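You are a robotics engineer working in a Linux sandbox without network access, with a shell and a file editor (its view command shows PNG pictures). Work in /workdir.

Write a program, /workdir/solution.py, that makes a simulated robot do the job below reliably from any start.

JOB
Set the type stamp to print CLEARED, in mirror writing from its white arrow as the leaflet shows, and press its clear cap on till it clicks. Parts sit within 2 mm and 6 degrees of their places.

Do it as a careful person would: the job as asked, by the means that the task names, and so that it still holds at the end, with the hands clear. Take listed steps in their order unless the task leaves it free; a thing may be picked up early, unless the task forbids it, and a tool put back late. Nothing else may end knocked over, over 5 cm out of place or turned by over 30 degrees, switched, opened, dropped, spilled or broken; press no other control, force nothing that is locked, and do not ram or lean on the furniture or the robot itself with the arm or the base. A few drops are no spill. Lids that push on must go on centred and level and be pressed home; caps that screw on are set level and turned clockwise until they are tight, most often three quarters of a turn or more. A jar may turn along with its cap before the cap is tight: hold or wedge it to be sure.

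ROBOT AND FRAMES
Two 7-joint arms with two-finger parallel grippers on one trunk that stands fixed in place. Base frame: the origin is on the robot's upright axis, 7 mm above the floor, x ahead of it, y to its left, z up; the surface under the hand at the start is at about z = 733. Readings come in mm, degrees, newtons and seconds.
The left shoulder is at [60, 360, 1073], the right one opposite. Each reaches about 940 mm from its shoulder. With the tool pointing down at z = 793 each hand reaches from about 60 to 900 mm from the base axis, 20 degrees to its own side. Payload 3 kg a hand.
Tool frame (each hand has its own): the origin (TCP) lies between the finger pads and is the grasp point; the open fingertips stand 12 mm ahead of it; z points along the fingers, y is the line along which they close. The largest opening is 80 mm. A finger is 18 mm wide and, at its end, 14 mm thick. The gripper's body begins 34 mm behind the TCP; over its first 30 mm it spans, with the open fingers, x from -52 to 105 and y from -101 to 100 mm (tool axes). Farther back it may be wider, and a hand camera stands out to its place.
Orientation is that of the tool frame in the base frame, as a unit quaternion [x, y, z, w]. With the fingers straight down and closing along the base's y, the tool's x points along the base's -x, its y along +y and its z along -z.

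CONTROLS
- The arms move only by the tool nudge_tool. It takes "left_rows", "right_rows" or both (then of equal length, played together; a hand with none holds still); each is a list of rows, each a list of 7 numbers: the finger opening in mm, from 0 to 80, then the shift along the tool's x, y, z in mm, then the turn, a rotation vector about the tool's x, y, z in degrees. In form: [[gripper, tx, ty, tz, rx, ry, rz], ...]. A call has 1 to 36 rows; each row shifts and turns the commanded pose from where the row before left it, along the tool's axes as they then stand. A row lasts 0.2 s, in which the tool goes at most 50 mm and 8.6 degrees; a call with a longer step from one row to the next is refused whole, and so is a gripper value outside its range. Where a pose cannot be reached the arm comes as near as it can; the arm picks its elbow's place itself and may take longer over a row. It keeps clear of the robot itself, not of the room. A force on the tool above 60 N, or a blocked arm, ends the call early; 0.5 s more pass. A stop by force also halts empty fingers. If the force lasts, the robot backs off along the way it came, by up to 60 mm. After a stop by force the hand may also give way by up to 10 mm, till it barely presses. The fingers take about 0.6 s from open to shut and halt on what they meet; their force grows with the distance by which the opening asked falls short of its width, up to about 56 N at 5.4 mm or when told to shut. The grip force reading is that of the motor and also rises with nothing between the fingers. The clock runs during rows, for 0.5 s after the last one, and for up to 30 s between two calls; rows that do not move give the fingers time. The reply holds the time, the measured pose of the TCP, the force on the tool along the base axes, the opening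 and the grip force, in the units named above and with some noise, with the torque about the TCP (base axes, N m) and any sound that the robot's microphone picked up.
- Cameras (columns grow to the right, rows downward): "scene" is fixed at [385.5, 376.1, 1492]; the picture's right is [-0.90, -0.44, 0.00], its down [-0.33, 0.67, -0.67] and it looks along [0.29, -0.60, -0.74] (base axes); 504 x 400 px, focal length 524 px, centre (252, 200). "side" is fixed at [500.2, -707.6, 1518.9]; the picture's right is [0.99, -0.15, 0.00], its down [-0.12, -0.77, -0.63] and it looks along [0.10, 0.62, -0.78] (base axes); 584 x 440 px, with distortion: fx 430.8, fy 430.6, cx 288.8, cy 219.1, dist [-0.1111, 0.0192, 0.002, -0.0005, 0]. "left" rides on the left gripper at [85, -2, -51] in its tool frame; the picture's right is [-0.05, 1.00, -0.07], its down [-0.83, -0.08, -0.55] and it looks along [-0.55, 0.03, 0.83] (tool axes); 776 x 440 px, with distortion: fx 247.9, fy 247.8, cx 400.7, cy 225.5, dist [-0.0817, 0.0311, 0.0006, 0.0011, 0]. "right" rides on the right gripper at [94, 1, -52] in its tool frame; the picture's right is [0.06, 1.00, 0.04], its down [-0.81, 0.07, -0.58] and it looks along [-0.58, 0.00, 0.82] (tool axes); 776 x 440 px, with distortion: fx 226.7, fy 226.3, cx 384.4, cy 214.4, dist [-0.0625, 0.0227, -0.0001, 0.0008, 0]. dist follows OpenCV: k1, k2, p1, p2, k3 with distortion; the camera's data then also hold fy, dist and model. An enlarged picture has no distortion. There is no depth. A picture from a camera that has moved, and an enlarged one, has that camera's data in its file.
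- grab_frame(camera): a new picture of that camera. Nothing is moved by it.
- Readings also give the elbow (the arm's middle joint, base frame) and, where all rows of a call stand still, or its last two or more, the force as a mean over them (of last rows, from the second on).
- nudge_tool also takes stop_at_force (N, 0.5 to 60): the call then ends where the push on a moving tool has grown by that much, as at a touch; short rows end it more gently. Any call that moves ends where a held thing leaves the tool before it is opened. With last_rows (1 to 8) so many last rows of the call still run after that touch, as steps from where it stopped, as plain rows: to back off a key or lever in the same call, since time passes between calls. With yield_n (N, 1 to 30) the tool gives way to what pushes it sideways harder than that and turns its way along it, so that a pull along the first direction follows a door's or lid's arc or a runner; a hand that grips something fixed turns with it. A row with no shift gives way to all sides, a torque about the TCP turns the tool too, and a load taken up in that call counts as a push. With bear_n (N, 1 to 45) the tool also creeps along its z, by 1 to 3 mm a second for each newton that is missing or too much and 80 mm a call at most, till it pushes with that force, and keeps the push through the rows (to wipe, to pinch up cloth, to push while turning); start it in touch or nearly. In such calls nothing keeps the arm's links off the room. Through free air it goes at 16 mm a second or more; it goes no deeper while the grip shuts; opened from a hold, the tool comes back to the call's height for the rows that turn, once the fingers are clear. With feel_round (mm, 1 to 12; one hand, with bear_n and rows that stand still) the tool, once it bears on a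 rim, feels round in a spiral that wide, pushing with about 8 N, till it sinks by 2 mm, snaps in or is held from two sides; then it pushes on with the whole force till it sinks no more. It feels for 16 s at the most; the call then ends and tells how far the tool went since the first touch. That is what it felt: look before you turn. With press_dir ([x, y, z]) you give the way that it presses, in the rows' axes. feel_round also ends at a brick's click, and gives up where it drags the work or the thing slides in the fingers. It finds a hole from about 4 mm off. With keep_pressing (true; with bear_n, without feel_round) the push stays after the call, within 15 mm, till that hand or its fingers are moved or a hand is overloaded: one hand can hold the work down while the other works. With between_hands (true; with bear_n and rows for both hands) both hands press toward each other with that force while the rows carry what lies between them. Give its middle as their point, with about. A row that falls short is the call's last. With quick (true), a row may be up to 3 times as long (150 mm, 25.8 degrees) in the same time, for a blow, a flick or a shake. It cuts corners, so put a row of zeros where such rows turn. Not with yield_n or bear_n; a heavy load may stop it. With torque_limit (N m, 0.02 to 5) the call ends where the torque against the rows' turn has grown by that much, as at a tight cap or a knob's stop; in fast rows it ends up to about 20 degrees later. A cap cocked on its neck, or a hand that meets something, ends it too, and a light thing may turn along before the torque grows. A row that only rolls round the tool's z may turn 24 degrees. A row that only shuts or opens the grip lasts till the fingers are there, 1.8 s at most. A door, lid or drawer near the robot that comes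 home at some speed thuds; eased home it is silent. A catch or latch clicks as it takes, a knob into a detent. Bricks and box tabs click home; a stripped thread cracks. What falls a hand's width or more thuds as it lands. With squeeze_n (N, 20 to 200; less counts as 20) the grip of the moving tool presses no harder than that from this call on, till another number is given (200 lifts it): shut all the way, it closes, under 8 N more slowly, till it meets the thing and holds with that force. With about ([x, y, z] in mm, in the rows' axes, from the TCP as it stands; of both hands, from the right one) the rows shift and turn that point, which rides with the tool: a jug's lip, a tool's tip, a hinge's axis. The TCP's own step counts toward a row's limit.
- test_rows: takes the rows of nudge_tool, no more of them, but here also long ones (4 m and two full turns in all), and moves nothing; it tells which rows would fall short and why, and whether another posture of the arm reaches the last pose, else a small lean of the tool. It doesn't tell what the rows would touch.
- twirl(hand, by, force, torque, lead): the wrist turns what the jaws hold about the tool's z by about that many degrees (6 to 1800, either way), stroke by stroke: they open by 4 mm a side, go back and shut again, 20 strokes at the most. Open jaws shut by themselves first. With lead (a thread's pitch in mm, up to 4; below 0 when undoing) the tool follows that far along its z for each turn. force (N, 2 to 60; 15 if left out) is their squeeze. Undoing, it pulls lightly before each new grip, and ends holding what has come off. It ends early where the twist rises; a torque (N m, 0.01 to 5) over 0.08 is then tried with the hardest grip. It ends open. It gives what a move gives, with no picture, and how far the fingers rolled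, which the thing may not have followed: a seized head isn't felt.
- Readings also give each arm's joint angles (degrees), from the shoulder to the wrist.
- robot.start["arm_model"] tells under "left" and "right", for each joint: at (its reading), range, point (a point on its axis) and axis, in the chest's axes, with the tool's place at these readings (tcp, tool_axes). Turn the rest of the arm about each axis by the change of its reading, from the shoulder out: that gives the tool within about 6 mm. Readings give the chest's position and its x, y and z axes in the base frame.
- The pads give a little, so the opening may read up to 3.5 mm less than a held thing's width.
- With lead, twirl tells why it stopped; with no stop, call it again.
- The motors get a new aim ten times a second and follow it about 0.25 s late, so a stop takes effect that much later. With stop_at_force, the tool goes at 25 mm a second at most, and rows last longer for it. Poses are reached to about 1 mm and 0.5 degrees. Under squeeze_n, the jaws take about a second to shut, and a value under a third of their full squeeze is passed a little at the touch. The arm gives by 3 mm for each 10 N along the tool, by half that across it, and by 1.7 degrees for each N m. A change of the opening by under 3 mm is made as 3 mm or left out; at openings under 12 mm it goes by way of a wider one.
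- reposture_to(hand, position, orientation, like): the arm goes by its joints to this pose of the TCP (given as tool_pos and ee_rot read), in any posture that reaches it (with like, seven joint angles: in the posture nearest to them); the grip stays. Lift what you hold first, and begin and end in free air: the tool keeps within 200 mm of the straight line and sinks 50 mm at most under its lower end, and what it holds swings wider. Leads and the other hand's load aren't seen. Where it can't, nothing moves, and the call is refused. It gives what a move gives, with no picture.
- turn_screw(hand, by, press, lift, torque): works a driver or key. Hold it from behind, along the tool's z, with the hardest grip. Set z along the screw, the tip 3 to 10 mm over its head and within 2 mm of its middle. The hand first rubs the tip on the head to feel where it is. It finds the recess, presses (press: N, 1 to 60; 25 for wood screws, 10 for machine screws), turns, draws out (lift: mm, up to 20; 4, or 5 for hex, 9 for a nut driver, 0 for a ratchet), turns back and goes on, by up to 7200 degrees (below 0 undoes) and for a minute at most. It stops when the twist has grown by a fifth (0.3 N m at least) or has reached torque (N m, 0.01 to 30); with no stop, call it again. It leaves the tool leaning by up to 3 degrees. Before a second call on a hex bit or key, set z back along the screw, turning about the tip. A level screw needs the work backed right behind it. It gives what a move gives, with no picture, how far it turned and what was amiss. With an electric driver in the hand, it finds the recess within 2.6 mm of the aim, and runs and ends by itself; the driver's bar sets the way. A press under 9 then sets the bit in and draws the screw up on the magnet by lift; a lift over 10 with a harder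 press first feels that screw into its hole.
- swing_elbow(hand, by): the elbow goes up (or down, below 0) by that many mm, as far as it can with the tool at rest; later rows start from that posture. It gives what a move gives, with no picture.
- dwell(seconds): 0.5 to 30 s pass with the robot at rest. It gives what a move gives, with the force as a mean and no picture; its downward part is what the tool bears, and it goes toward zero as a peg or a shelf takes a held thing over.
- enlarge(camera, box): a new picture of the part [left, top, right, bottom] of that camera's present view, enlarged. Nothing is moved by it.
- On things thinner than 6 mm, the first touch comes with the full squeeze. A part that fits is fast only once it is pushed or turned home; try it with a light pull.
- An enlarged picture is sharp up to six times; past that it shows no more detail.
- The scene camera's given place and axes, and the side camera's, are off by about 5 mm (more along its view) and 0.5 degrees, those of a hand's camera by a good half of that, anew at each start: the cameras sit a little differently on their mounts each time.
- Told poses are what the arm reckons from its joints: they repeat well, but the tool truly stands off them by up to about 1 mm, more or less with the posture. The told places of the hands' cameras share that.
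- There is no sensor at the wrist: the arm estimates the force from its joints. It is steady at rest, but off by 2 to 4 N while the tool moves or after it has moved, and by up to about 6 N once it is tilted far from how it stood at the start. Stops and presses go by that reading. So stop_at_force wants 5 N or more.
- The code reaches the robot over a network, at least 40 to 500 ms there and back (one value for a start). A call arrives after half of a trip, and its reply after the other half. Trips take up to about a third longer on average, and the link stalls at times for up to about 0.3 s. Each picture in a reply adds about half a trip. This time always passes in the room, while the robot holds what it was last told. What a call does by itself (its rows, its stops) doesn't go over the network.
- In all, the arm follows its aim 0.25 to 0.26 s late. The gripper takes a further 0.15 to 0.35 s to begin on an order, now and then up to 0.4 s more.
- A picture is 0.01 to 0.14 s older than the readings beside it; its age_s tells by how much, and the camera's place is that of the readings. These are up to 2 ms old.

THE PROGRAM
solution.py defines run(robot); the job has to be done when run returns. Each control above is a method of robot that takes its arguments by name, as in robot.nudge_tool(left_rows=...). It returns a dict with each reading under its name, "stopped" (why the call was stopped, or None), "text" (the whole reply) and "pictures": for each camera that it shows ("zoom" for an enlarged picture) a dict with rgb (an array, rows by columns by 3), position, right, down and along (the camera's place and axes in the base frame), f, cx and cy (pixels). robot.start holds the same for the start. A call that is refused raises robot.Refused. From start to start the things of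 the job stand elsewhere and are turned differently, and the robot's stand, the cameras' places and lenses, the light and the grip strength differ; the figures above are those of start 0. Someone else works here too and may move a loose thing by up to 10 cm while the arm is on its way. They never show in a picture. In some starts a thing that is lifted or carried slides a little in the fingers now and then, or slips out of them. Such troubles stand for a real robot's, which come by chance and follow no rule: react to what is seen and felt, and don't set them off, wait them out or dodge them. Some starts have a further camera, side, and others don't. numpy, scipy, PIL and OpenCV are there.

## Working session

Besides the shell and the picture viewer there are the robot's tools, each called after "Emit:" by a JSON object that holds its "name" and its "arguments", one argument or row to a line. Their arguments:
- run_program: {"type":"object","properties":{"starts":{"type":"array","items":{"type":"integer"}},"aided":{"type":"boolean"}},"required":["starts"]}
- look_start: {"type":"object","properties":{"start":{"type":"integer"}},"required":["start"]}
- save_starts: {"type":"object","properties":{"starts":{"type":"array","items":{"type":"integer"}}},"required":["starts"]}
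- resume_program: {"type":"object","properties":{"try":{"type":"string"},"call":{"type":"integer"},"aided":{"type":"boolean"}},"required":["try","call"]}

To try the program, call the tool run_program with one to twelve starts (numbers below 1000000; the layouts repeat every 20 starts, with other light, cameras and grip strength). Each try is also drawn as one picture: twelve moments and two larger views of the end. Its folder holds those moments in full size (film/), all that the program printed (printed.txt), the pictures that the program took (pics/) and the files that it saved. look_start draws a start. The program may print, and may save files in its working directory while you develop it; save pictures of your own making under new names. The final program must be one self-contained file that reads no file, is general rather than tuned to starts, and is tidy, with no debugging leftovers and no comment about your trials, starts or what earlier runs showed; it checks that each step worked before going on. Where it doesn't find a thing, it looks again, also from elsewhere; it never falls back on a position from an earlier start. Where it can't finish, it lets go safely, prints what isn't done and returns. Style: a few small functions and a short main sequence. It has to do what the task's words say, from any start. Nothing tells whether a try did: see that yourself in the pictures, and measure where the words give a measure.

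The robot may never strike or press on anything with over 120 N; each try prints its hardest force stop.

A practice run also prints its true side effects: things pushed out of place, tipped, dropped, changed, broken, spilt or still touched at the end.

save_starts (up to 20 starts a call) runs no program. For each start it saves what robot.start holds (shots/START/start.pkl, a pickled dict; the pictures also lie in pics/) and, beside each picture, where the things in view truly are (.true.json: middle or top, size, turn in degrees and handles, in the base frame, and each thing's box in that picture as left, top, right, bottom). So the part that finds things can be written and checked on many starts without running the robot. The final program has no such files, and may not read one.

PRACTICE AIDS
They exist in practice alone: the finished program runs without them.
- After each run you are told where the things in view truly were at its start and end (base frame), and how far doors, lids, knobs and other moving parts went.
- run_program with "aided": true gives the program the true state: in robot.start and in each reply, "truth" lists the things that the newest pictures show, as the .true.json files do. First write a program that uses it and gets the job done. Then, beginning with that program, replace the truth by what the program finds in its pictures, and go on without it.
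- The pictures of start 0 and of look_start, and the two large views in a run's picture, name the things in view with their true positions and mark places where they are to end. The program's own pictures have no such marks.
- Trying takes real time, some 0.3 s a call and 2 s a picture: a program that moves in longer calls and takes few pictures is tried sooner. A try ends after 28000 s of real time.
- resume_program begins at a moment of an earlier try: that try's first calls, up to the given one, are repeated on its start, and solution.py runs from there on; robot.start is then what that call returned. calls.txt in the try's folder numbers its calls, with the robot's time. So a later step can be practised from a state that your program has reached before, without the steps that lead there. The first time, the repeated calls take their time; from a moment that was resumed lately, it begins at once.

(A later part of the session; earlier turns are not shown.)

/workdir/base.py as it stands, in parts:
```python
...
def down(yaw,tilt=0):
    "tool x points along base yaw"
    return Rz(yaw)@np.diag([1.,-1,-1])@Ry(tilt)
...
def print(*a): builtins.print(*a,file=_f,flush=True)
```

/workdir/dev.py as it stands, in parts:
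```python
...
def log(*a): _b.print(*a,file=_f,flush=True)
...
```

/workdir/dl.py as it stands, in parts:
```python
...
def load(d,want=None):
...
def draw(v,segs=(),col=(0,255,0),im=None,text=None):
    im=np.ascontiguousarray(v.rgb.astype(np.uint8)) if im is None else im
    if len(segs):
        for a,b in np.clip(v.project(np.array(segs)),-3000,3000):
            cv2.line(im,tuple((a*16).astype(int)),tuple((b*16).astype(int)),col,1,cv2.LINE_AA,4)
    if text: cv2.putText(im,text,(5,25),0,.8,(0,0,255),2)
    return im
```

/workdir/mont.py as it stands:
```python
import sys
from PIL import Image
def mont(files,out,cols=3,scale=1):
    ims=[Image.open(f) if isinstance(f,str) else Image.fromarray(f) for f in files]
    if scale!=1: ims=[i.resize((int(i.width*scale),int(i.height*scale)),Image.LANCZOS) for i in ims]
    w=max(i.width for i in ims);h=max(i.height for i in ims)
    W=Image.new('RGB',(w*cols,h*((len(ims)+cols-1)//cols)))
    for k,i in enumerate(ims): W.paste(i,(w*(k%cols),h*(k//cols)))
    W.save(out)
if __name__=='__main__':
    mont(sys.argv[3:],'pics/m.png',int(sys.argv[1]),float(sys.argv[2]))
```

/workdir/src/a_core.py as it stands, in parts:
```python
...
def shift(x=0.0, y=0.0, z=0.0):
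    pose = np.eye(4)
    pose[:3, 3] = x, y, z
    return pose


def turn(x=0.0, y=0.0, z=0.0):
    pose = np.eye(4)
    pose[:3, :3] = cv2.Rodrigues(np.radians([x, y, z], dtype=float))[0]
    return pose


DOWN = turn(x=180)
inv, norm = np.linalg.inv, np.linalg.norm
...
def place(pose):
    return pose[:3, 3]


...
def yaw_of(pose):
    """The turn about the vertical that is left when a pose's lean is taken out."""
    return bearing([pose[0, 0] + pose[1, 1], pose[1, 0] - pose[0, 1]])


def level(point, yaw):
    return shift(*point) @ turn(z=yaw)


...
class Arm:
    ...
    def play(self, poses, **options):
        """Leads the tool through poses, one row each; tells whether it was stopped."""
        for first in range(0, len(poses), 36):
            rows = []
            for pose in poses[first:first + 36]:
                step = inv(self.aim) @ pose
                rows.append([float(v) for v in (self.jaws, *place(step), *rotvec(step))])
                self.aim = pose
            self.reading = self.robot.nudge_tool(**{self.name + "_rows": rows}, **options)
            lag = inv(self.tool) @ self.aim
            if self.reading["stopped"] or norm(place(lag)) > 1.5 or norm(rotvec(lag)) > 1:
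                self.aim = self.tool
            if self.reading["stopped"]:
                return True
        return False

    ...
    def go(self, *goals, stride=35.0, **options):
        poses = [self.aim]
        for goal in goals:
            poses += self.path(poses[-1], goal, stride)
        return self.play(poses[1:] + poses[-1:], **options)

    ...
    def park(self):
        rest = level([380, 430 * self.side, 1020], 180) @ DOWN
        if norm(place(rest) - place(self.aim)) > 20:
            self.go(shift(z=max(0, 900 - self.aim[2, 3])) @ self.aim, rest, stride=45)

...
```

```bash
cd /workdir && cut -c1-200 runs/009_start1/out.txt | head -42; echo ...; grep -n "lowered\|seated" runs/009_start[01]/out.txt | cut -c18-170; echo; sed -n '/search cap/,$p' runs/009_start1/out.txt | grep -v "^left_\|^right_\|^chest" | cut -c1-260
```

```text
   search C [642.46 166.01 744.86] BPLCEA
 direct C left -1.0 call 35
   measure 0.80 1.00 [-0.13 -0.07  0.04] [ 0.    0.   -1.08] true [ 0.2 -0.3 -0.1] 0 t0
   measure 0.66 0.99 [ 0.06 -0.06 -0.  ] [ 0.   -0.    0.27] true [ 0.2 -0.2 -0.1] -0 t0
   grip 1 0.92 [ 0.1  -0.14  0.  ] [-0.04 -0.01  0.09] true [ 0.3  0.2 -0.1] -0 t0
   holder 0.98 [0.08 0.02 0.  ] 0.06
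   grip 0 0.86 [0.   0.01 0.21] [-0.02  0.53  0.06] true [0.1 0.4 0. ] 0 t1
   holder 1.00 [-0.24 -0.09  0.  ] -0.02
   grip 0 0.84 [ 0.   -0.11 -0.08] [-0.02 -0.21  0.03] true [-0.   0.3 -0.2] -0 t0
  lowered 0 [ 0.22 -0.62 -0.09] [0.07 0.05 0.04] [0.5, -0.1, 1.9] stopped in row 15 (left hand): the force on the tool changed
   holder 0.92 [ 0.08 -0.08  0.  ] 0.19
  seated C 1.00 [ 0.01 -0.22 -0.16] true [0.1 0.1 0.5] -0 t0
   clutter [0.03 0.23 0.85 0.23 1.64 0.88 0.9  0.88 0.87 0.89]
 relay L right [444.62   5.14 764.1 ] -44.00000000000002
   measure 1.00 0.96 [ 0.06 -3.04 -3.96] [-0.    0.01  1.41] true [0.  2.8 3.9] -0 t0
   measure 0.80 0.94 [0.25 3.   4.  ] [ 0.    0.   -0.98] true [-0.2 -0.2 -0.1] 1 t0
   grip 1 0.89 [-0.09 -0.45 -0.  ] [-0.05 -0.01  0.15] true [ 0.4 -0.1 -0.1] 0 t0
   grip 0 0.89 [0.   0.24 0.28] [-0.06 -1.56  0.1 ] true [-0.1  0.4  0.7] 0 t0
 direct L right -1.0 call 71
   measure 1.00 0.80 [-0.17 -0.08  0.02] [-0.    0.02 -3.97] true [ 0.   0.7 -0.1] -0 t0
   measure 0.99 0.57 [-0.15 -0.06  0.  ] [-0.   0.  -0.1] true [ 0.2  0.8 -0.1] 0 t0
   grip 1 1.00 [-0.33 -0.27  0.  ] [ 0.02  0.01 -0.06] true [-0.2  0.9 -0.1] -0 t0
   holder 0.95 [-0.44  0.11  0.  ] -0.17
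   grip 0 0.95 [0.   0.32 0.13] [ 0.   -1.75 -0.02] true [0.1 0.7 0.9] -0 t0
   holder 1.00 [0.13 0.13 0.  ] 0.02
   grip 0 1.00 [-0.   -0.01  0.52] [ 0.01 -1.25 -0.04] true [-0.3  0.5  0.6] -1 t1
  lowered 0 [ 0.3  -0.52  7.49] [-0.34 -0.02 -0.14] [0.0, 0.2, 1.6] stopped in row 7 (right hand): the force on the tool changed
   holder 0.95 [-0.14 -0.23  0.  ] -0.01
   grip 1 0.84 [ 1.59 -0.08  0.  ] [ 0.01  0.   -0.05] true [ 0.9  0.2 -0.3] -0 t3
   holder 0.99 [0.16 0.05 0.  ] 0.01
   grip 0 0.95 [0.   0.14 0.32] [ 0.   -2.28 -0.04] true [ 1.  -0.4 -0.2] -0 t3
  lowered 0 [ 0.65 -0.39  1.47] [0.32 0.05 0.07] [0.5, -0.1, 0.3] stopped in row 13 (right hand): the force on the tool change
   holder 0.90 [-1.12 -0.27  0.  ] -0.20
  seated L 1.00 [-0.02 -0.05 -0.18] true [0.8 0.2 0.5] 0 t0
 direct E left 1.0 call 98
   measure 0.82 0.99 [-0.32  0.1   0.04] [ 0.    0.01 -1.22] true [ 0.8 -0.6 -0.1] 0 t0
   measure 0.62 0.96 [ 0.03 -0.02 -0.  ] [-0.   -0.    0.01] true [ 0.8 -0.5 -0.1] 0 t0
   grip 1 0.98 [-0.03  0.08  0.  ] [-0.04 -0.03  0.1 ] true [ 0.8 -0.3 -0.1] 0 t0
   holder 0.96 [ 0.46 -0.2   0.  ] 0.06
   grip 0 0.98 [-0.   -0.13 -0.3 ] [-0.01 -1.73  0.03] true [ 0.2 -0.1 -0.5] -0 t0
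   holder 0.92 [0.36 0.13 0.  ] 0.08
   grip 0 0.95 [ 0.   -0.21  0.69] [ 0.03  3.12 -0.12] true [1.  0.1 0.3] -0 t1
...
ut.txt:11:  lowered 0 [-0.68 -0.44  0.48] [0.13 0.16 0.15] [-1.7, -1.3, -0.9] stopped in row 13 (right hand): the force on the tool change
ut.txt:13:  seated C 1.00 [0.02 0.33 0.54] true [-0.   0.8  0.5] 1 t0
ut.txt:22:  lowered 0 [ 0.25 -0.22  7.96] [0.02 0.22 0.09] [-0.7, -0.9, -0.5] stopped in row 8 (right hand): the force on the tool changed
ut.txt:27:  lowered 0 [0.56 0.38 0.31] [ 0.22 -0.13 -0.11] [-1.9, -0.3, -0.8] stopped in row 12 (right hand): the force on the tool change
ut.txt:29:  seated L 1.00 [0.   0.26 0.  ] true [-0.5  1.1  0.5] 0 t0
ut.txt:38:  lowered 0 [-0.98  0.41  7.29] [-0.1  -0.22 -0.19] [-0.8, -0.9, 0.4] stopped in row 7 (right hand): the force on the tool changed
ut.txt:43:  lowered 0 [-0.28  0.31  9.91] [-0.    0.22 -0.28] [-1.9, -1.1, 0.0] stopped in row 7 (right hand): the force on the tool changed
ut.txt:48:  lowered 0 [-0.99  0.61  7.27] [ 0.3  -0.09  0.04] [-1.2, -0.3, -0.5] stopped in row 7 (right hand): the force on the tool changed
ut.txt:53:  lowered 0.8 [ 0.55 -0.02  0.83] [-0.25 -0.    0.09] [-1.3, -0.6, -0.2] stopped in row 13 (right hand): the force on the tool change
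ut.txt:55:  seated E 1.00 [ 0.04  0.11 -0.34] true [1.1 0.8 0.5] 0 t0
ut.txt:64:  lowered 0 [0.54 0.81 7.79] [ 0.17 -0.27  0.31] [-1.0, 0.2, 1.2] stopped in row 7 (right hand): the force on the tool changed
ut.txt:69:  lowered 0 [-0.19  0.47  8.13] [ 0.01  0.33 -0.05] [0.7, 0.6, -0.9] stopped in row 7 (right hand): the force on the tool changed
ut.txt:74:  lowered 0 [ 0.27 -0.05 10.84] [-0.14  0.01  0.08] [-1.4, -0.7, 1.2] stopped in row 5 (right hand): the force on the tool changed
ut.txt:81:  lowered 0.8 [0.72 0.35 7.59] [ 0.13 -0.28  0.18] [-1.7, -0.7, 0.3] stopped in row 5 (right hand): the force on the tool changed
ut.txt:86:  lowered -0.8 [-1.07  0.17  8.3 ] [-0.06 -0.34  0.28] [-1.2, -0.4, -0.5] stopped in row 6 (right hand): the force on the tool changed
ut.txt:91:  lowered 1.6 [ 1.21 -0.11  0.  ] [-0.24 -0.09  0.29] [-0.8, -0.4, 0.2] stopped in row 14 (right hand): the force on the tool change
ut.txt:93:  seated A 0.97 [-0.08  0.01  0.51] true [-0.2  1.   0.5] -1 t0
ut.txt:102:  lowered 0 [0.55 0.24 8.08] [-0.    0.24 -0.05] [-1.3, -0.8, 0.4] stopped in row 6 (right hand): the force on the tool changed
ut.txt:107:  lowered 0 [-0.66 -0.02  0.9 ] [ 0.2  -0.11 -0.01] [-2.3, -0.1, 1.7] stopped in row 13 (right hand): the force on the tool change
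ut.txt:109:  seated R 1.00 [-0.    0.06 -0.02] true [-0.4  0.8  0.5] 0 t0
ut.txt:118:  lowered 0 [0.06 0.78 8.03] [-0.27  0.03  0.15] [0.1, -1.7, -0.2] stopped in row 9 (left hand): the force on the tool changed 
ut.txt:123:  lowered 0 [0.45 0.28 0.69] [-0.24 -0.13 -0.03] [-0.1, -0.3, 0.4] stopped in row 13 (left hand): the force on the tool changed
ut.txt:125:  seated E 1.00 [-0.03  0.27 -0.09] true [ 1.  -0.4  0.5] -0 t0
ut.txt:134:  lowered 0 [-0.39  0.64 -0.44] [-0.2   0.29 -0.25] [0.1, -1.2, 2.2] stopped in row 15 (left hand): the force on the tool changed
ut.txt:136:  seated D 1.00 [-0.03  0.21 -0.21] true [ 0.9 -0.7  0.5] -1 t0
ut.txt:147:  lowered 0 [-0.06  0.21  8.79] [0.17 0.42 0.1 ] [-0.4, 0.7, 0.9] stopped in row 4 (right hand): the force on the tool changed
ut.txt:152:  lowered 0 [-0.14  0.08  8.46] [-0.32  0.44  0.41] [-1.9, -0.1, 1.3] stopped in row 7 (right hand): the force on the tool changed
ut.txt:157:  lowered 0 [-0.24 -0.48  8.51] [-0.04  0.49  0.27] [-2.2, -1.2, -0.8] stopped in row 6 (right hand): the force on the tool changed
ut.txt:162:  lowered 0.8 [1.22 0.12 8.39] [-0.02  0.36  0.08] [-1.0, -0.3, -0.9] stopped in row 7 (right hand): the force on the tool changed
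ut.txt:167:  lowered -0.8 [-0.66  0.11  8.56] [-0.18  0.31  0.07] [-0.4, -1.0, -0.2] stopped in row 6 (right hand): the force on the tool changed
ut.txt:172:  lowered 1.6 [0.94 0.67 8.21] [-0.09  0.07 -0.12] [-1.4, -0.2, 0.4] stopped in row 7 (right hand): the force on the tool changed
ut.txt:177:  lowered -1.6 [-1.99  0.13  7.44] [0.11 0.02 0.16] [-0.4, -1.1, -0.8] stopped in row 6 (right hand): the force on the tool changed
ut.txt:191:  lowered 0 [0.2  0.83 9.03] [-0.12  0.18 -0.17] [-2.0, -1.5, 0.3] stopped in row 6 (right hand): the force on the tool changed
ut.txt:196:  lowered 0 [0.37 0.12 9.03] [ 0.01 -0.08 -0.2 ] [0.1, 0.0, -0.4] stopped in row 5 (right hand): the force on the tool changed
ut.txt:201:  lowered 0 [ 0.35 -0.15  8.41] [-0.22  0.24  0.1 ] [-0.6, 0.4, -1.6] stopped in row 6 (right hand): the force on the tool changed
ut.txt:206:  lowered 0.8 [1.55 0.   8.17] [-0.15  0.23  0.15] [-0.7, -0.1, 0.1] stopped in row 6 (right hand): the force on the tool changed
ut.txt:211:  lowered -0.8 [-0.95  0.12  8.71] [-0.03  0.17 -0.  ] [-0.9, -0.9, 0.2] stopped in row 6 (right hand): the force on the tool changed
ut.txt:216:  lowered 1.6 [1.9  0.01 8.56] [-0.43  0.19 -0.03] [-0.6, -0.4, 0.8] stopped in row 8 (right hand): the force on the tool changed
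ut.txt:222:  lowered -1.6 [-1.72 -0.16  1.14] [ 0.01 -0.1  -0.07] [-1.4, -0.4, -3.1] stopped in row 13 (right hand): the force on the tool change
ut.txt:224:  seated cap 0.87 [0.12 0.13 0.65] true [0.  0.6 1.3] 180 t0
ut.txt:335:  seated cap 0.87 [-0.04  0.15  0.91] true [-0.1  1.5  1.3] 180 t0
ut.txt:10:  lowered 0 [ 0.22 -0.62 -0.09] [0.07 0.05 0.04] [0.5, -0.1, 1.9] stopped in row 15 (left hand): the force on the tool changed
ut.txt:12:  seated C 1.00 [ 0.01 -0.22 -0.16] true [0.1 0.1 0.5] -0 t0
ut.txt:27:  lowered 0 [ 0.3  -0.52  7.49] [-0.34 -0.02 -0.14] [0.0, 0.2, 1.6] stopped in row 7 (right hand): the force on the tool changed
ut.txt:32:  lowered 0 [ 0.65 -0.39  1.47] [0.32 0.05 0.07] [0.5, -0.1, 0.3] stopped in row 13 (right hand): the force on the tool change
ut.txt:34:  seated L 1.00 [-0.02 -0.05 -0.18] true [0.8 0.2 0.5] 0 t0
ut.txt:43:  lowered 0 [-0.64 -0.1  -0.39] [ 0.24 -0.33 -0.28] [0.8, -2.1, 1.5] stopped in row 14 (left hand): the force on the tool changed
ut.txt:45:  seated E 1.00 [ 0.02 -0.11 -0.07] true [ 0.1 -0.2  0.5] 0 t0
ut.txt:54:  lowered 0 [ 0.31 -0.63  7.67] [-0.08 -0.09  0.07] [0.4, -2.7, 1.2] stopped in row 7 (left hand): the force on the tool changed 
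ut.txt:59:  lowered 0 [ 0.66 -0.89  1.38] [0.33 0.03 0.05] [-0.6, 0.4, 2.5] stopped in row 12 (left hand): the force on the tool changed
ut.txt:61:  seated A 0.97 [ 0.07 -0.24 -0.25] true [ 0.6 -0.2  0.5] -0 t0
ut.txt:71:  lowered 0 [0.57 0.64 0.46] [-0.08 -0.28  0.09] [0.6, -2.5, 2.6] stopped in row 14 (left hand): the force on the tool changed
ut.txt:73:  seated R 1.00 [0.   0.14 0.22] true [ 1.  -0.1  0.5] 0 t0
ut.txt:82:  lowered 0 [ 0.02 -0.2   8.14] [ 0.14 -0.07 -0.09] [-0.7, -1.1, 0.1] stopped in row 8 (right hand): the force on the tool changed
ut.txt:87:  lowered 0 [ 0.74 -0.42  1.43] [0.25 0.03 0.03] [-0.5, 0.4, 0.8] stopped in row 11 (right hand): the force on the tool change
ut.txt:89:  seated E 1.00 [-0.04  0.1  -0.22] true [0.7 0.6 0.5] 0 t0
ut.txt:99:  lowered 0 [-0.56 -0.48  0.05] [ 0.04 -0.08 -0.16] [-0.3, -0.2, 1.9] stopped in row 14 (left hand): the force on the tool changed
ut.txt:101:  seated D 1.00 [-0.01 -0.15 -0.15] true [-0.1  0.   0.5] -1 t0
ut.txt:112:  lowered 0 [0.91 0.24 1.45] [ 0.2  -0.38  0.3 ] [-1.0, -1.3, 0.9] stopped in row 13 (right hand): the force on the tool change
ut.txt:114:  seated cap 0.89 [-0.1   0.26  1.79] true [1.6 0.2 1.3] 0 t0
ut.txt:227:  seated cap 0.91 [-0.07  0.2   0.43] true [1.4 0.1 0.3] 0 t0

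   search cap [ 582.95 -210.24  744.86] cap
 direct cap right -1.0 call 230
   measure 0.80 1.00 [-0.91 -0.3   0.04] [-0.01 -1.15  0.17] true [0.5 0.1 0.5] -0 t0
   measure 0.95 0.95 [-0.04  0.08  0.01] [ 0.03 -0.16  0.1 ] true [ 0.5 -0.   0.5] -0 t0
   grip 1 1.00 [ 0.61  0.29 -0.08] [ 0.01  0.54 -0.09] true [ 1.1 -0.7  0.4] -0 t0
   holder 0.90 [-0.38 -0.14  0.  ] -0.12
   grip 0 1.00 [ 0.28 -0.17 -0.02] [ 0.01 -0.03 -0.18] true [ 1.5 -0.4  1.3] -0 t1
   holder 0.86 [0.13 0.17 0.  ] -0.04
   grip 0 0.92 [-0.18  0.33 -0.24] [-0.01 -0.27 -0.13] true [ 0.9 -0.6  0.5] -0 t1
  lowered 0 [0.91 0.24 1.45] [ 0.2  -0.38  0.3 ] [-1.0, -1.3, 0.9] stopped in row 13 (right hand): the force on the tool change
   holder 0.88 [ 0.52 -0.05  0.  ] 0.03
  seated cap 0.89 [-0.1   0.26  1.79] true [1.6 0.2 1.3] 0 t0
touch [ -0.22  -0.73 -13.48] t: 360.1
right joints allow a turn about the tool's z of: [170.0, -220.0]
stopped in row 15 (right hand): the force on the tool changed by as much as was asked; the commanded pose now lies on the row's line, as far along as the tool got
press 10 [ -0.4   -0.97 -13.28] t: 362.6
right joints allow a turn about the tool's z of: [170.0, -220.0]
press 20 [ -0.76  -0.94 -13.08] t: 365.2
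right joints allow a turn about the tool's z of: [170.0, -220.0]
press 32 [ -1.86  -1.23 -12.68] t: 367.8
right joints allow a turn about the tool's z of: [170.0, -220.0]
  EXTRA 256 {'heard': 'snap'}
press 45 [ -2.35  -1.36 -11.78] t: 370.3
right joints allow a turn about the tool's z of: [170.0, -220.0]
heard: snap
   holder 0.90 [-0.39  0.96  0.  ] -0.05
  seated cap 0.91 [-0.07  0.2   0.43] true [1.4 0.1 0.3] 0 t0
```

View /workdir/runs/009_start1/film.png

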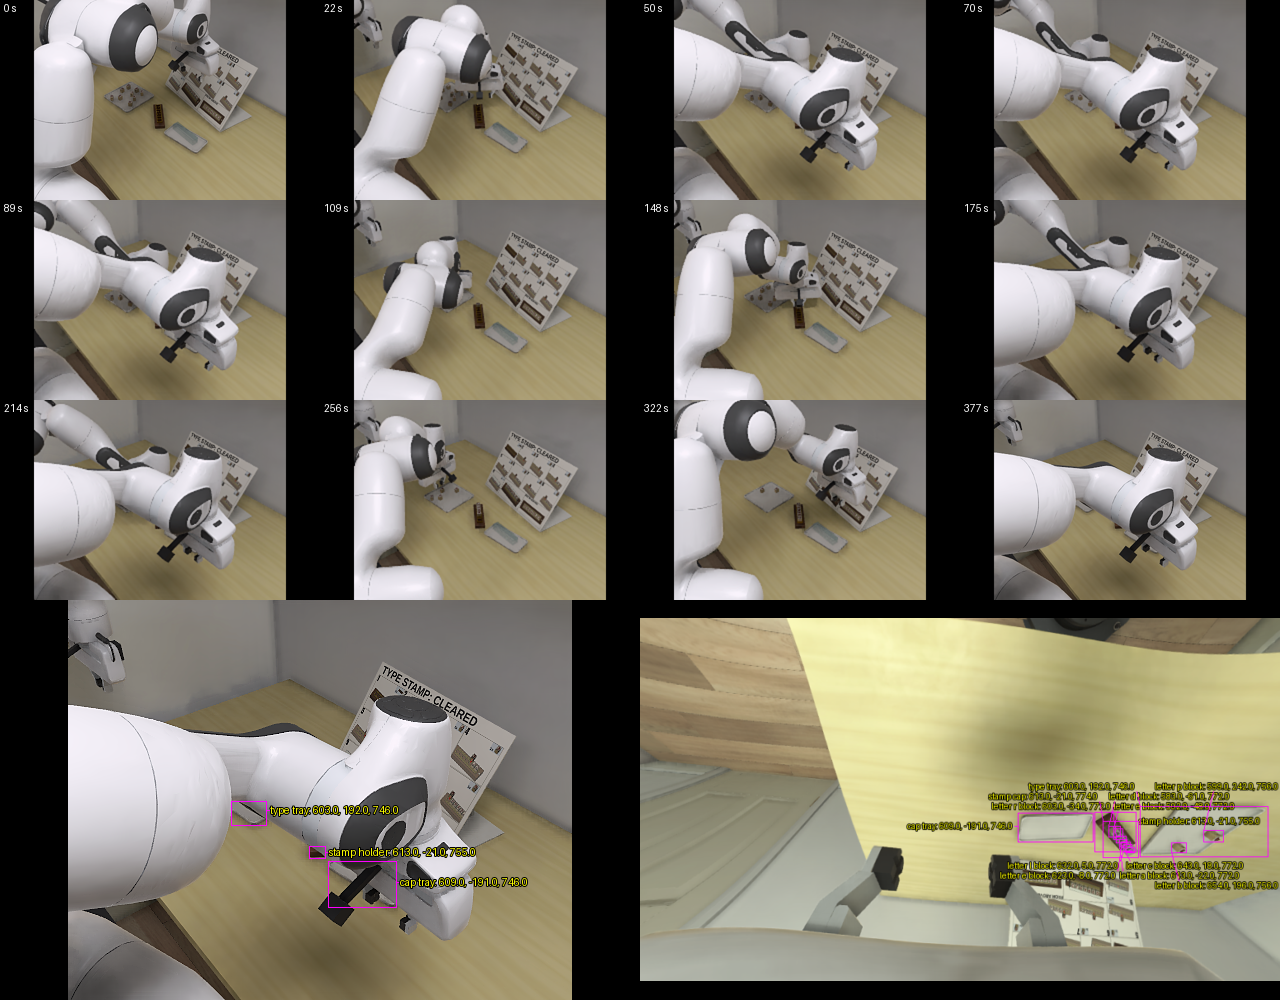

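```bash
cd /workdir
grep -n "^press\|^touch\|heard" runs/009_start0/out.txt; grep -A12 "^press 45" runs/009_start0/out.txt | grep "right_ft\|right_torque"
cat > e7.py <<'EOF'
def run(robot):
    L,R=Arm(robot,'left'),Arm(robot,'right');L.park();A=R;A.jaws=20
    for p,yaw in (([640,-190,850],128),([690,20,880],200)):
        for gain,step in ((0,1.2),(1,1.2),(.6,1.2),(1,0),(1,3)):
            G=level(p,yaw)@DOWN
            A.go(shift(-40,60,45)@G@turn(z=20),shift(z=45)@G);A.go(shift(z=12)@G,stride=3,stop_at_force=7)
            off=np.zeros(3);E=[]
            for k in range(12):
                e=place(A.tool)-place(shift(z=12-k*step)@G);E.append([*e,yaw_of(inv(G)@A.tool)]);off[:2]-=gain*e[:2]
                A.play([shift(*off)@shift(z=12-(k+1)*step)@G])
            log(p,gain,step,'off',off,'\n',np.round(E,1).T)
EOF
cat src/a_core.py e7.py dev.py > solution.py; sed -i 's/norm(place(lag)) > 1.5/norm(place(lag)) > 4/' solution.py
```

```text
221:  EXTRA 408 {'heard': 'snap'}
225:touch [ -0.11   0.54 -13.04] t: 529.3
246:press 10 [ -0.21   0.84 -12.84] t: 532.0
268:press 20 [ -0.33   1.   -12.74] t: 534.7
290:press 32 [ -0.49   1.88 -12.44] t: 537.4
312:press 45 [ -0.82   2.63 -12.34] t: 540.1
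right_ft_force: [-12.3, -6.0, 44.7]
```

Emit:
{"name": "run_program", "arguments": {
  "starts": [0],
  "aided": true
}}

```text
start 0: the program ran to its end; ended at 170 s after 141 calls; force stops 0; side effects: none; picture: runs/010_start0/film.png
truly, at the start (base frame, mm): stamp holder middle [625.0, -169.0, 747.0], turned -52.0 degrees; letter c block middle [577.0, 9.0, 749.0], turned 25.0 degrees; letter l block middle [628.0, 7.0, 749.0], turned -6.0 degrees; letter e block middle [631.0, 64.0, 749.0], turned -95.0 degrees; letter a block middle [658.0, 0.0, 749.0], turned -22.0 degrees; letter r block middle [597.0, 35.0, 749.0], turned 57.0 degrees; letter e block middle [702.0, 97.0, 749.0], turned 8.0 degrees; letter d block middle [599.0, 87.0, 749.0], turned 178.0 degrees; stamp cap middle [571.0, -408.0, 751.0], turned -72.0 degrees; cap tray middle [595.0, -407.0, 738.0], turned -68.0 degrees; type stamp leaflet middle [828.0, -319.0, 866.0], turned -96.0 degrees; letter p block middle [648.0, 89.0, 749.0], turned -102.0 degrees; type tray middle [636.0, 43.0, 739.0], turned -105.0 degrees; letter b block middle [683.0, 30.0, 749.0], turned -108.0 degrees
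truly, at the end (base frame, mm): stamp holder middle [625.0, -169.0, 747.0], turned -52.0 degrees; letter c block middle [577.0, 9.0, 749.0], turned 25.0 degrees; letter l block middle [628.0, 7.0, 749.0], turned -6.0 degrees; letter e block middle [631.0, 64.0, 749.0], turned -95.0 degrees; letter a block middle [658.0, 0.0, 749.0], turned -22.0 degrees; letter r block middle [597.0, 35.0, 749.0], turned 57.0 degrees; letter e block middle [702.0, 97.0, 749.0], turned 8.0 degrees; letter d block middle [599.0, 87.0, 749.0], turned 178.0 degrees; stamp cap middle [571.0, -408.0, 751.0], turned -72.0 degrees; letter b block middle [683.0, 30.0, 749.0], turned -108.0 degrees; type tray middle [636.0, 43.0, 739.0], turned -105.0 degrees; letter p block middle [648.0, 89.0, 749.0], turned -102.0 degrees; type stamp leaflet middle [828.0, -319.0, 866.0], turned -96.0 degrees
```

```bash
cd /workdir && cat runs/010_start0/out.txt
```

```text
[640, -190, 850] 0 1.2 off [0. 0. 0.] 
 [[ 0.   0.   0.   0.2  0.1  0.   0.   0.2  0.2  0.3  0.3  0.1]
 [ 0.5  0.7  0.4  0.6  0.6  0.4  0.4  0.6  0.7  0.6  0.5  0.5]
 [-0.6 -0.4 -0.4 -0.5 -0.2 -0.2 -0.3 -0.3 -0.4 -0.3 -1.3 -0.9]
 [-0.2 -0.2 -0.2 -0.2 -0.2 -0.2 -0.2 -0.2 -0.2 -0.2 -0.2 -0.2]]
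[640, -190, 850] 1 1.2 off [ 0.5 -0.3  0. ] 
 [[ 0.2 -0.8  0.7  0.2 -0.7  0.7 -0.7  0.1  0.4 -0.3 -0.1 -0.2]
 [ 0.5  0.  -0.6  0.5  0.1 -0.8 -0.2  0.3  0.3  0.2  0.1 -0.1]
 [-1.2 -0.9 -1.  -0.7 -0.7 -1.3 -1.1 -0.8 -1.  -0.9 -1.1 -1.1]
 [ 0.2  0.2  0.2  0.2  0.2  0.2  0.2  0.2  0.2  0.2  0.2  0.2]]
[640, -190, 850] 0.6 1.2 off [ 0.54 -0.24  0.  ] 
 [[-0.8 -0.1  0.6 -0.5 -0.2  0.1  0.1  0.1  0.2 -0.5 -0.3  0.4]
 [ 0.1  0.5 -0.5  0.2  0.5  0.3 -0.1  0.   0.  -0.3 -0.4  0.1]
 [-2.1 -1.6 -1.6 -1.6 -1.6 -1.4 -1.5 -1.5 -1.2 -1.2 -1.7 -2. ]
 [-0.  -0.  -0.  -0.  -0.  -0.  -0.  -0.  -0.  -0.  -0.  -0. ]]
[640, -190, 850] 1 0 off [ 0.1 -1.   0. ] 
 [[-0.2 -0.2 -0.2  0.1  0.1 -0.4 -0.4  0.3 -0.2 -0.2  1.3 -0.1]
 [ 0.4  0.4  0.4 -0.6 -0.5  0.5  0.4 -0.8  0.3  0.3 -0.2  0.4]
 [-2.3 -2.1 -2.2 -2.1 -2.1 -2.3 -2.3 -1.9 -2.2 -2.1 -2.1 -2.2]
 [-0.  -0.  -0.  -0.  -0.  -0.  -0.  -0.  -0.  -0.  -0.  -0. ]]
[640, -190, 850] 1 3 off [ 0.3 -0.8  0. ] 
 [[-0.3  0.2  0.1 -0.4  0.2 -0.6  0.5 -0.4  0.2  0.   0.   0.2]
 [ 0.7 -0.1 -0.1  0.9 -0.2 -0.2  0.2 -0.3  0.2  0.2 -0.3 -0.2]
 [-3.1 -3.1 -3.1 -2.9 -3.1 -3.4 -2.9 -2.9 -2.8 -3.4 -2.7 -3.2]
 [-0.  -0.  -0.  -0.  -0.  -0.  -0.  -0.  -0.  -0.  -0.  -0. ]]
[690, 20, 880] 0 1.2 off [0. 0. 0.] 
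 [[-0.8  0.1  0.3  0.2  0.   0.1  0.3  0.4  0.4  0.4  0.5  0.1]
 [ 1.2 -0.6 -1.1 -0.9 -1.2 -0.9 -0.9 -0.9 -0.9 -0.8 -0.8 -0.7]
 [-3.9  0.2  0.5  0.3  0.7  1.   0.9  0.7  0.7  0.8  1.  -0.2]
 [-0.  -0.1 -0.  -0.  -0.  -0.  -0.  -0.  -0.  -0.  -0.  -0. ]]
[690, 20, 880] 1 1.2 off [-0.4  0.6  0. ] 
 [[ 0.1  0.6 -0.1 -0.9  0.5  0.2  0.2 -0.3 -0.5  0.6  0.3 -0.3]
 [-0.6  0.6 -0.6  0.6 -0.6  0.3  0.3 -0.9  0.1  0.5 -0.8  0.5]
 [ 0.   0.4  0.3 -0.1 -0.1  0.3  0.2 -0.1 -0.1  0.1 -0.2 -0.2]
 [ 0.1  0.1  0.1  0.1  0.1  0.1  0.1  0.1  0.1  0.1  0.1  0.1]]
[690, 20, 880] 0.6 1.2 off [-0.3   0.66  0.  ] 
 [[ 0.  -0.3 -0.2  0.3  0.3  0.5  0.1 -0.1 -0.1 -0.2 -0.2  0.4]
 [-1.   0.3 -0.2  0.3  0.3  0.3 -0.9  0.2  0.   0.2  0.2 -0.8]
 [-0.3 -0.9 -0.9 -0.7 -0.5 -0.2 -0.9 -0.7 -0.7 -0.6 -0.7 -0.5]
 [ 0.2  0.2  0.2  0.2  0.2  0.2  0.2  0.2  0.2  0.2  0.2  0.2]]
[690, 20, 880] 1 0 off [-0.2  0.5  0. ] 
 [[ 0.2  0.   0.   0.   0.   0.  -0.5  0.9 -0.8  0.7 -0.4  0.1]
 [-0.8 -0.1 -0.1 -0.1 -0.1 -0.1  0.9 -0.1  0.3 -0.3 -0.8  0.8]
 [-1.6 -1.5 -1.6 -1.6 -1.6 -1.6 -1.4 -1.6 -1.6 -1.2 -1.4 -1.4]
 [ 0.1  0.1  0.1  0.1  0.1  0.1  0.1  0.1  0.1  0.1  0.1  0.1]]
[690, 20, 880] 1 3 off [-0.  1.  0.] 
 [[-0.3  0.2  0.9 -0.5 -0.2  0.3 -0.3 -0.3 -0.3  0.1  0.3  0.1]
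 [-0.7  0.6 -0.3  0.4  0.2 -0.8  0.2  0.2  0.1  0.2 -1.  -0.1]
 [-1.5 -1.5 -1.4 -2.1 -1.9 -2.1 -2.  -2.3 -2.1 -1.7 -2.3 -2.1]
 [ 0.1  0.1  0.1  0.1  0.1  0.1  0.1  0.1  0.1  0.1  0.1  0.1]]
```

```bash
cd /workdir
sed -n '138,160p;212,224p' runs/009_start0/out.txt | cut -c1-150; python3 -c "
exec(open('dl.py').read())
V=load('009_start0',lambda t,n:284<n<300 or n>402)
print([(v.n,v.tag.split('>')[-3:]) for v in V])
mont([draw(v,text=str(v.n)) for v in V[-4:]+V[:2]],'pics/m.png',2,1)
"
```

```text
   search cap [ 604.22 -353.18  736.69] cap
 direct cap right -1.0 call 270
   measure 0.89 0.98 [-0.26  0.15 -0.02] [-0.05 -0.85 -0.  ] true [ 0.2 -0.6  0.3] -180 t0
   measure 0.97 0.97 [ 0.08 -0.   -0.24] [-0.14  0.    0.05] true [ 0.1 -0.6  0.6] 180 t0
   grip 1 0.90 [ 1.31  0.17 -0.33] [ 0.08 -0.4   0.2 ] true [ 1.4 -1.2  0.2] -180 t0
   holder 0.78 [ 1.08 -1.49  0.  ] -0.51
   grip 0 0.91 [ 0.54  0.06 -0.61] [ 0.02 -0.82  0.2 ] true [1.2 1.2 1.1] -180 t1
   holder 0.74 [0.4  0.27 0.  ] 0.06
   grip 0 0.91 [ 0.57 -0.15  0.59] [ 0.03  2.   -0.05] true [1.5 0.2 1.9] -180 t2
  lowered 0 [-0.06  0.21  8.79] [0.17 0.42 0.1 ] [-0.4, 0.7, 0.9] stopped in row 4 (right hand): the force on the tool changed
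   holder 0.76 [ 0.03 -0.07  0.  ] -0.00
   grip 1 0.79 [-0.06  0.    0.04] [ 0.03  0.32 -0.06] true [2.2 1.  0.9] -180 t0
   holder 0.78 [-0.55  0.1   0.  ] -0.02
   grip 0 0.82 [ 0.23 -0.05  0.13] [0.   0.05 0.08] true [3.1 0.6 1.9] 180 t1
  lowered 0 [-0.14  0.08  8.46] [-0.32  0.44  0.41] [-1.9, -0.1, 1.3] stopped in row 7 (right hand): the force on the tool changed
   holder 0.75 [0.22 0.14 0.  ] 0.10
   grip 1 0.85 [-0.17  0.52  0.09] [ 0.02  0.03 -0.08] true [ 2.1 -0.2  0.9] -180 t0
   holder 0.71 [ 0.39 -0.09  0.  ] -0.06
   grip 0 0.81 [-0.13 -0.48 -0.34] [ 0.06 -0.02  0.03] true [2.2 1.1 1.7] -179 t1
  lowered 0 [-0.24 -0.48  8.51] [-0.04  0.49  0.27] [-2.2, -1.2, -0.8] stopped in row 6 (right hand): the force on the tool changed
   holder 0.73 [-0.54  0.04  0.  ] -0.15
   grip 1 0.92 [0.46 0.24 0.22] [0.04 0.49 0.06] true [2.2 0.6 1.1] -180 t0
   holder 0.79 [ 0.55 -0.12  0.  ] 0.07
   holder 0.74 [-0.09  0.04  0.  ] 0.03
   grip 1 0.82 [ 0.08 -0.07 -0.15] [0.02 0.25 0.04] true [2.4 0.9 1.7] -179 t0
   holder 0.78 [1.15 0.31 0.  ] -0.07
   grip 0 0.86 [-0.22  0.29 -0.16] [ 0.02 -0.17  0.02] true [2.7 0.4 2.2] -179 t1
  lowered 1.6 [1.9  0.01 8.56] [-0.43  0.19 -0.03] [-0.6, -0.4, 0.8] stopped in row 8 (right hand): the force on the tool changed
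   holder 0.78 [ 0.63 -0.36  0.  ] 0.00
   grip 1 0.75 [ 0.26 -0.02 -0.06] [ 0.04  0.16 -0.16] true [2.2 0.4 0.8] -179 t0
   holder 0.80 [0.41 0.18 0.  ] -0.05
   grip 0 0.88 [-0.39  0.13 -0.42] [-0.01 -0.82 -0.17] true [2.6 0.8 1.6] -180 t1
  EXTRA 408 {'heard': 'snap'}
  lowered -1.6 [-1.72 -0.16  1.14] [ 0.01 -0.1  -0.07] [-1.4, -0.4, -3.1] stopped in row 13 (right hand): the force on the tool change
   holder 0.80 [ 0.01 -0.4   0.  ] -0.14
  seated cap 0.87 [0.12 0.13 0.65] true [0.  0.6 1.3] 180 t0
[(286, ['lower_into', 'track_holder', 'look']), (287, ['lower_into', 'check_grip', 'look']), (291, ['lower_into', 'track_holder', 'look']), (292, ['lower_into', 'check_grip', 'look']), (294, ['lower_into', 'track_holder', 'look']), (295, ['lower_into', 'check_grip', 'look']), (299, ['lower_into', 'track_holder', 'look']), (406, ['lower_into', 'track_holder', 'look']), (407, ['lower_into', 'check_grip', 'look']), (411, ['put_cap_on', 'track_holder', 'look']), (412, ['put_cap_on', 'seated_height', 'look']), (422, ['put_cap_on', 'track_holder', 'look']), (423, ['put_cap_on', 'seated_height', 'look'])]
```

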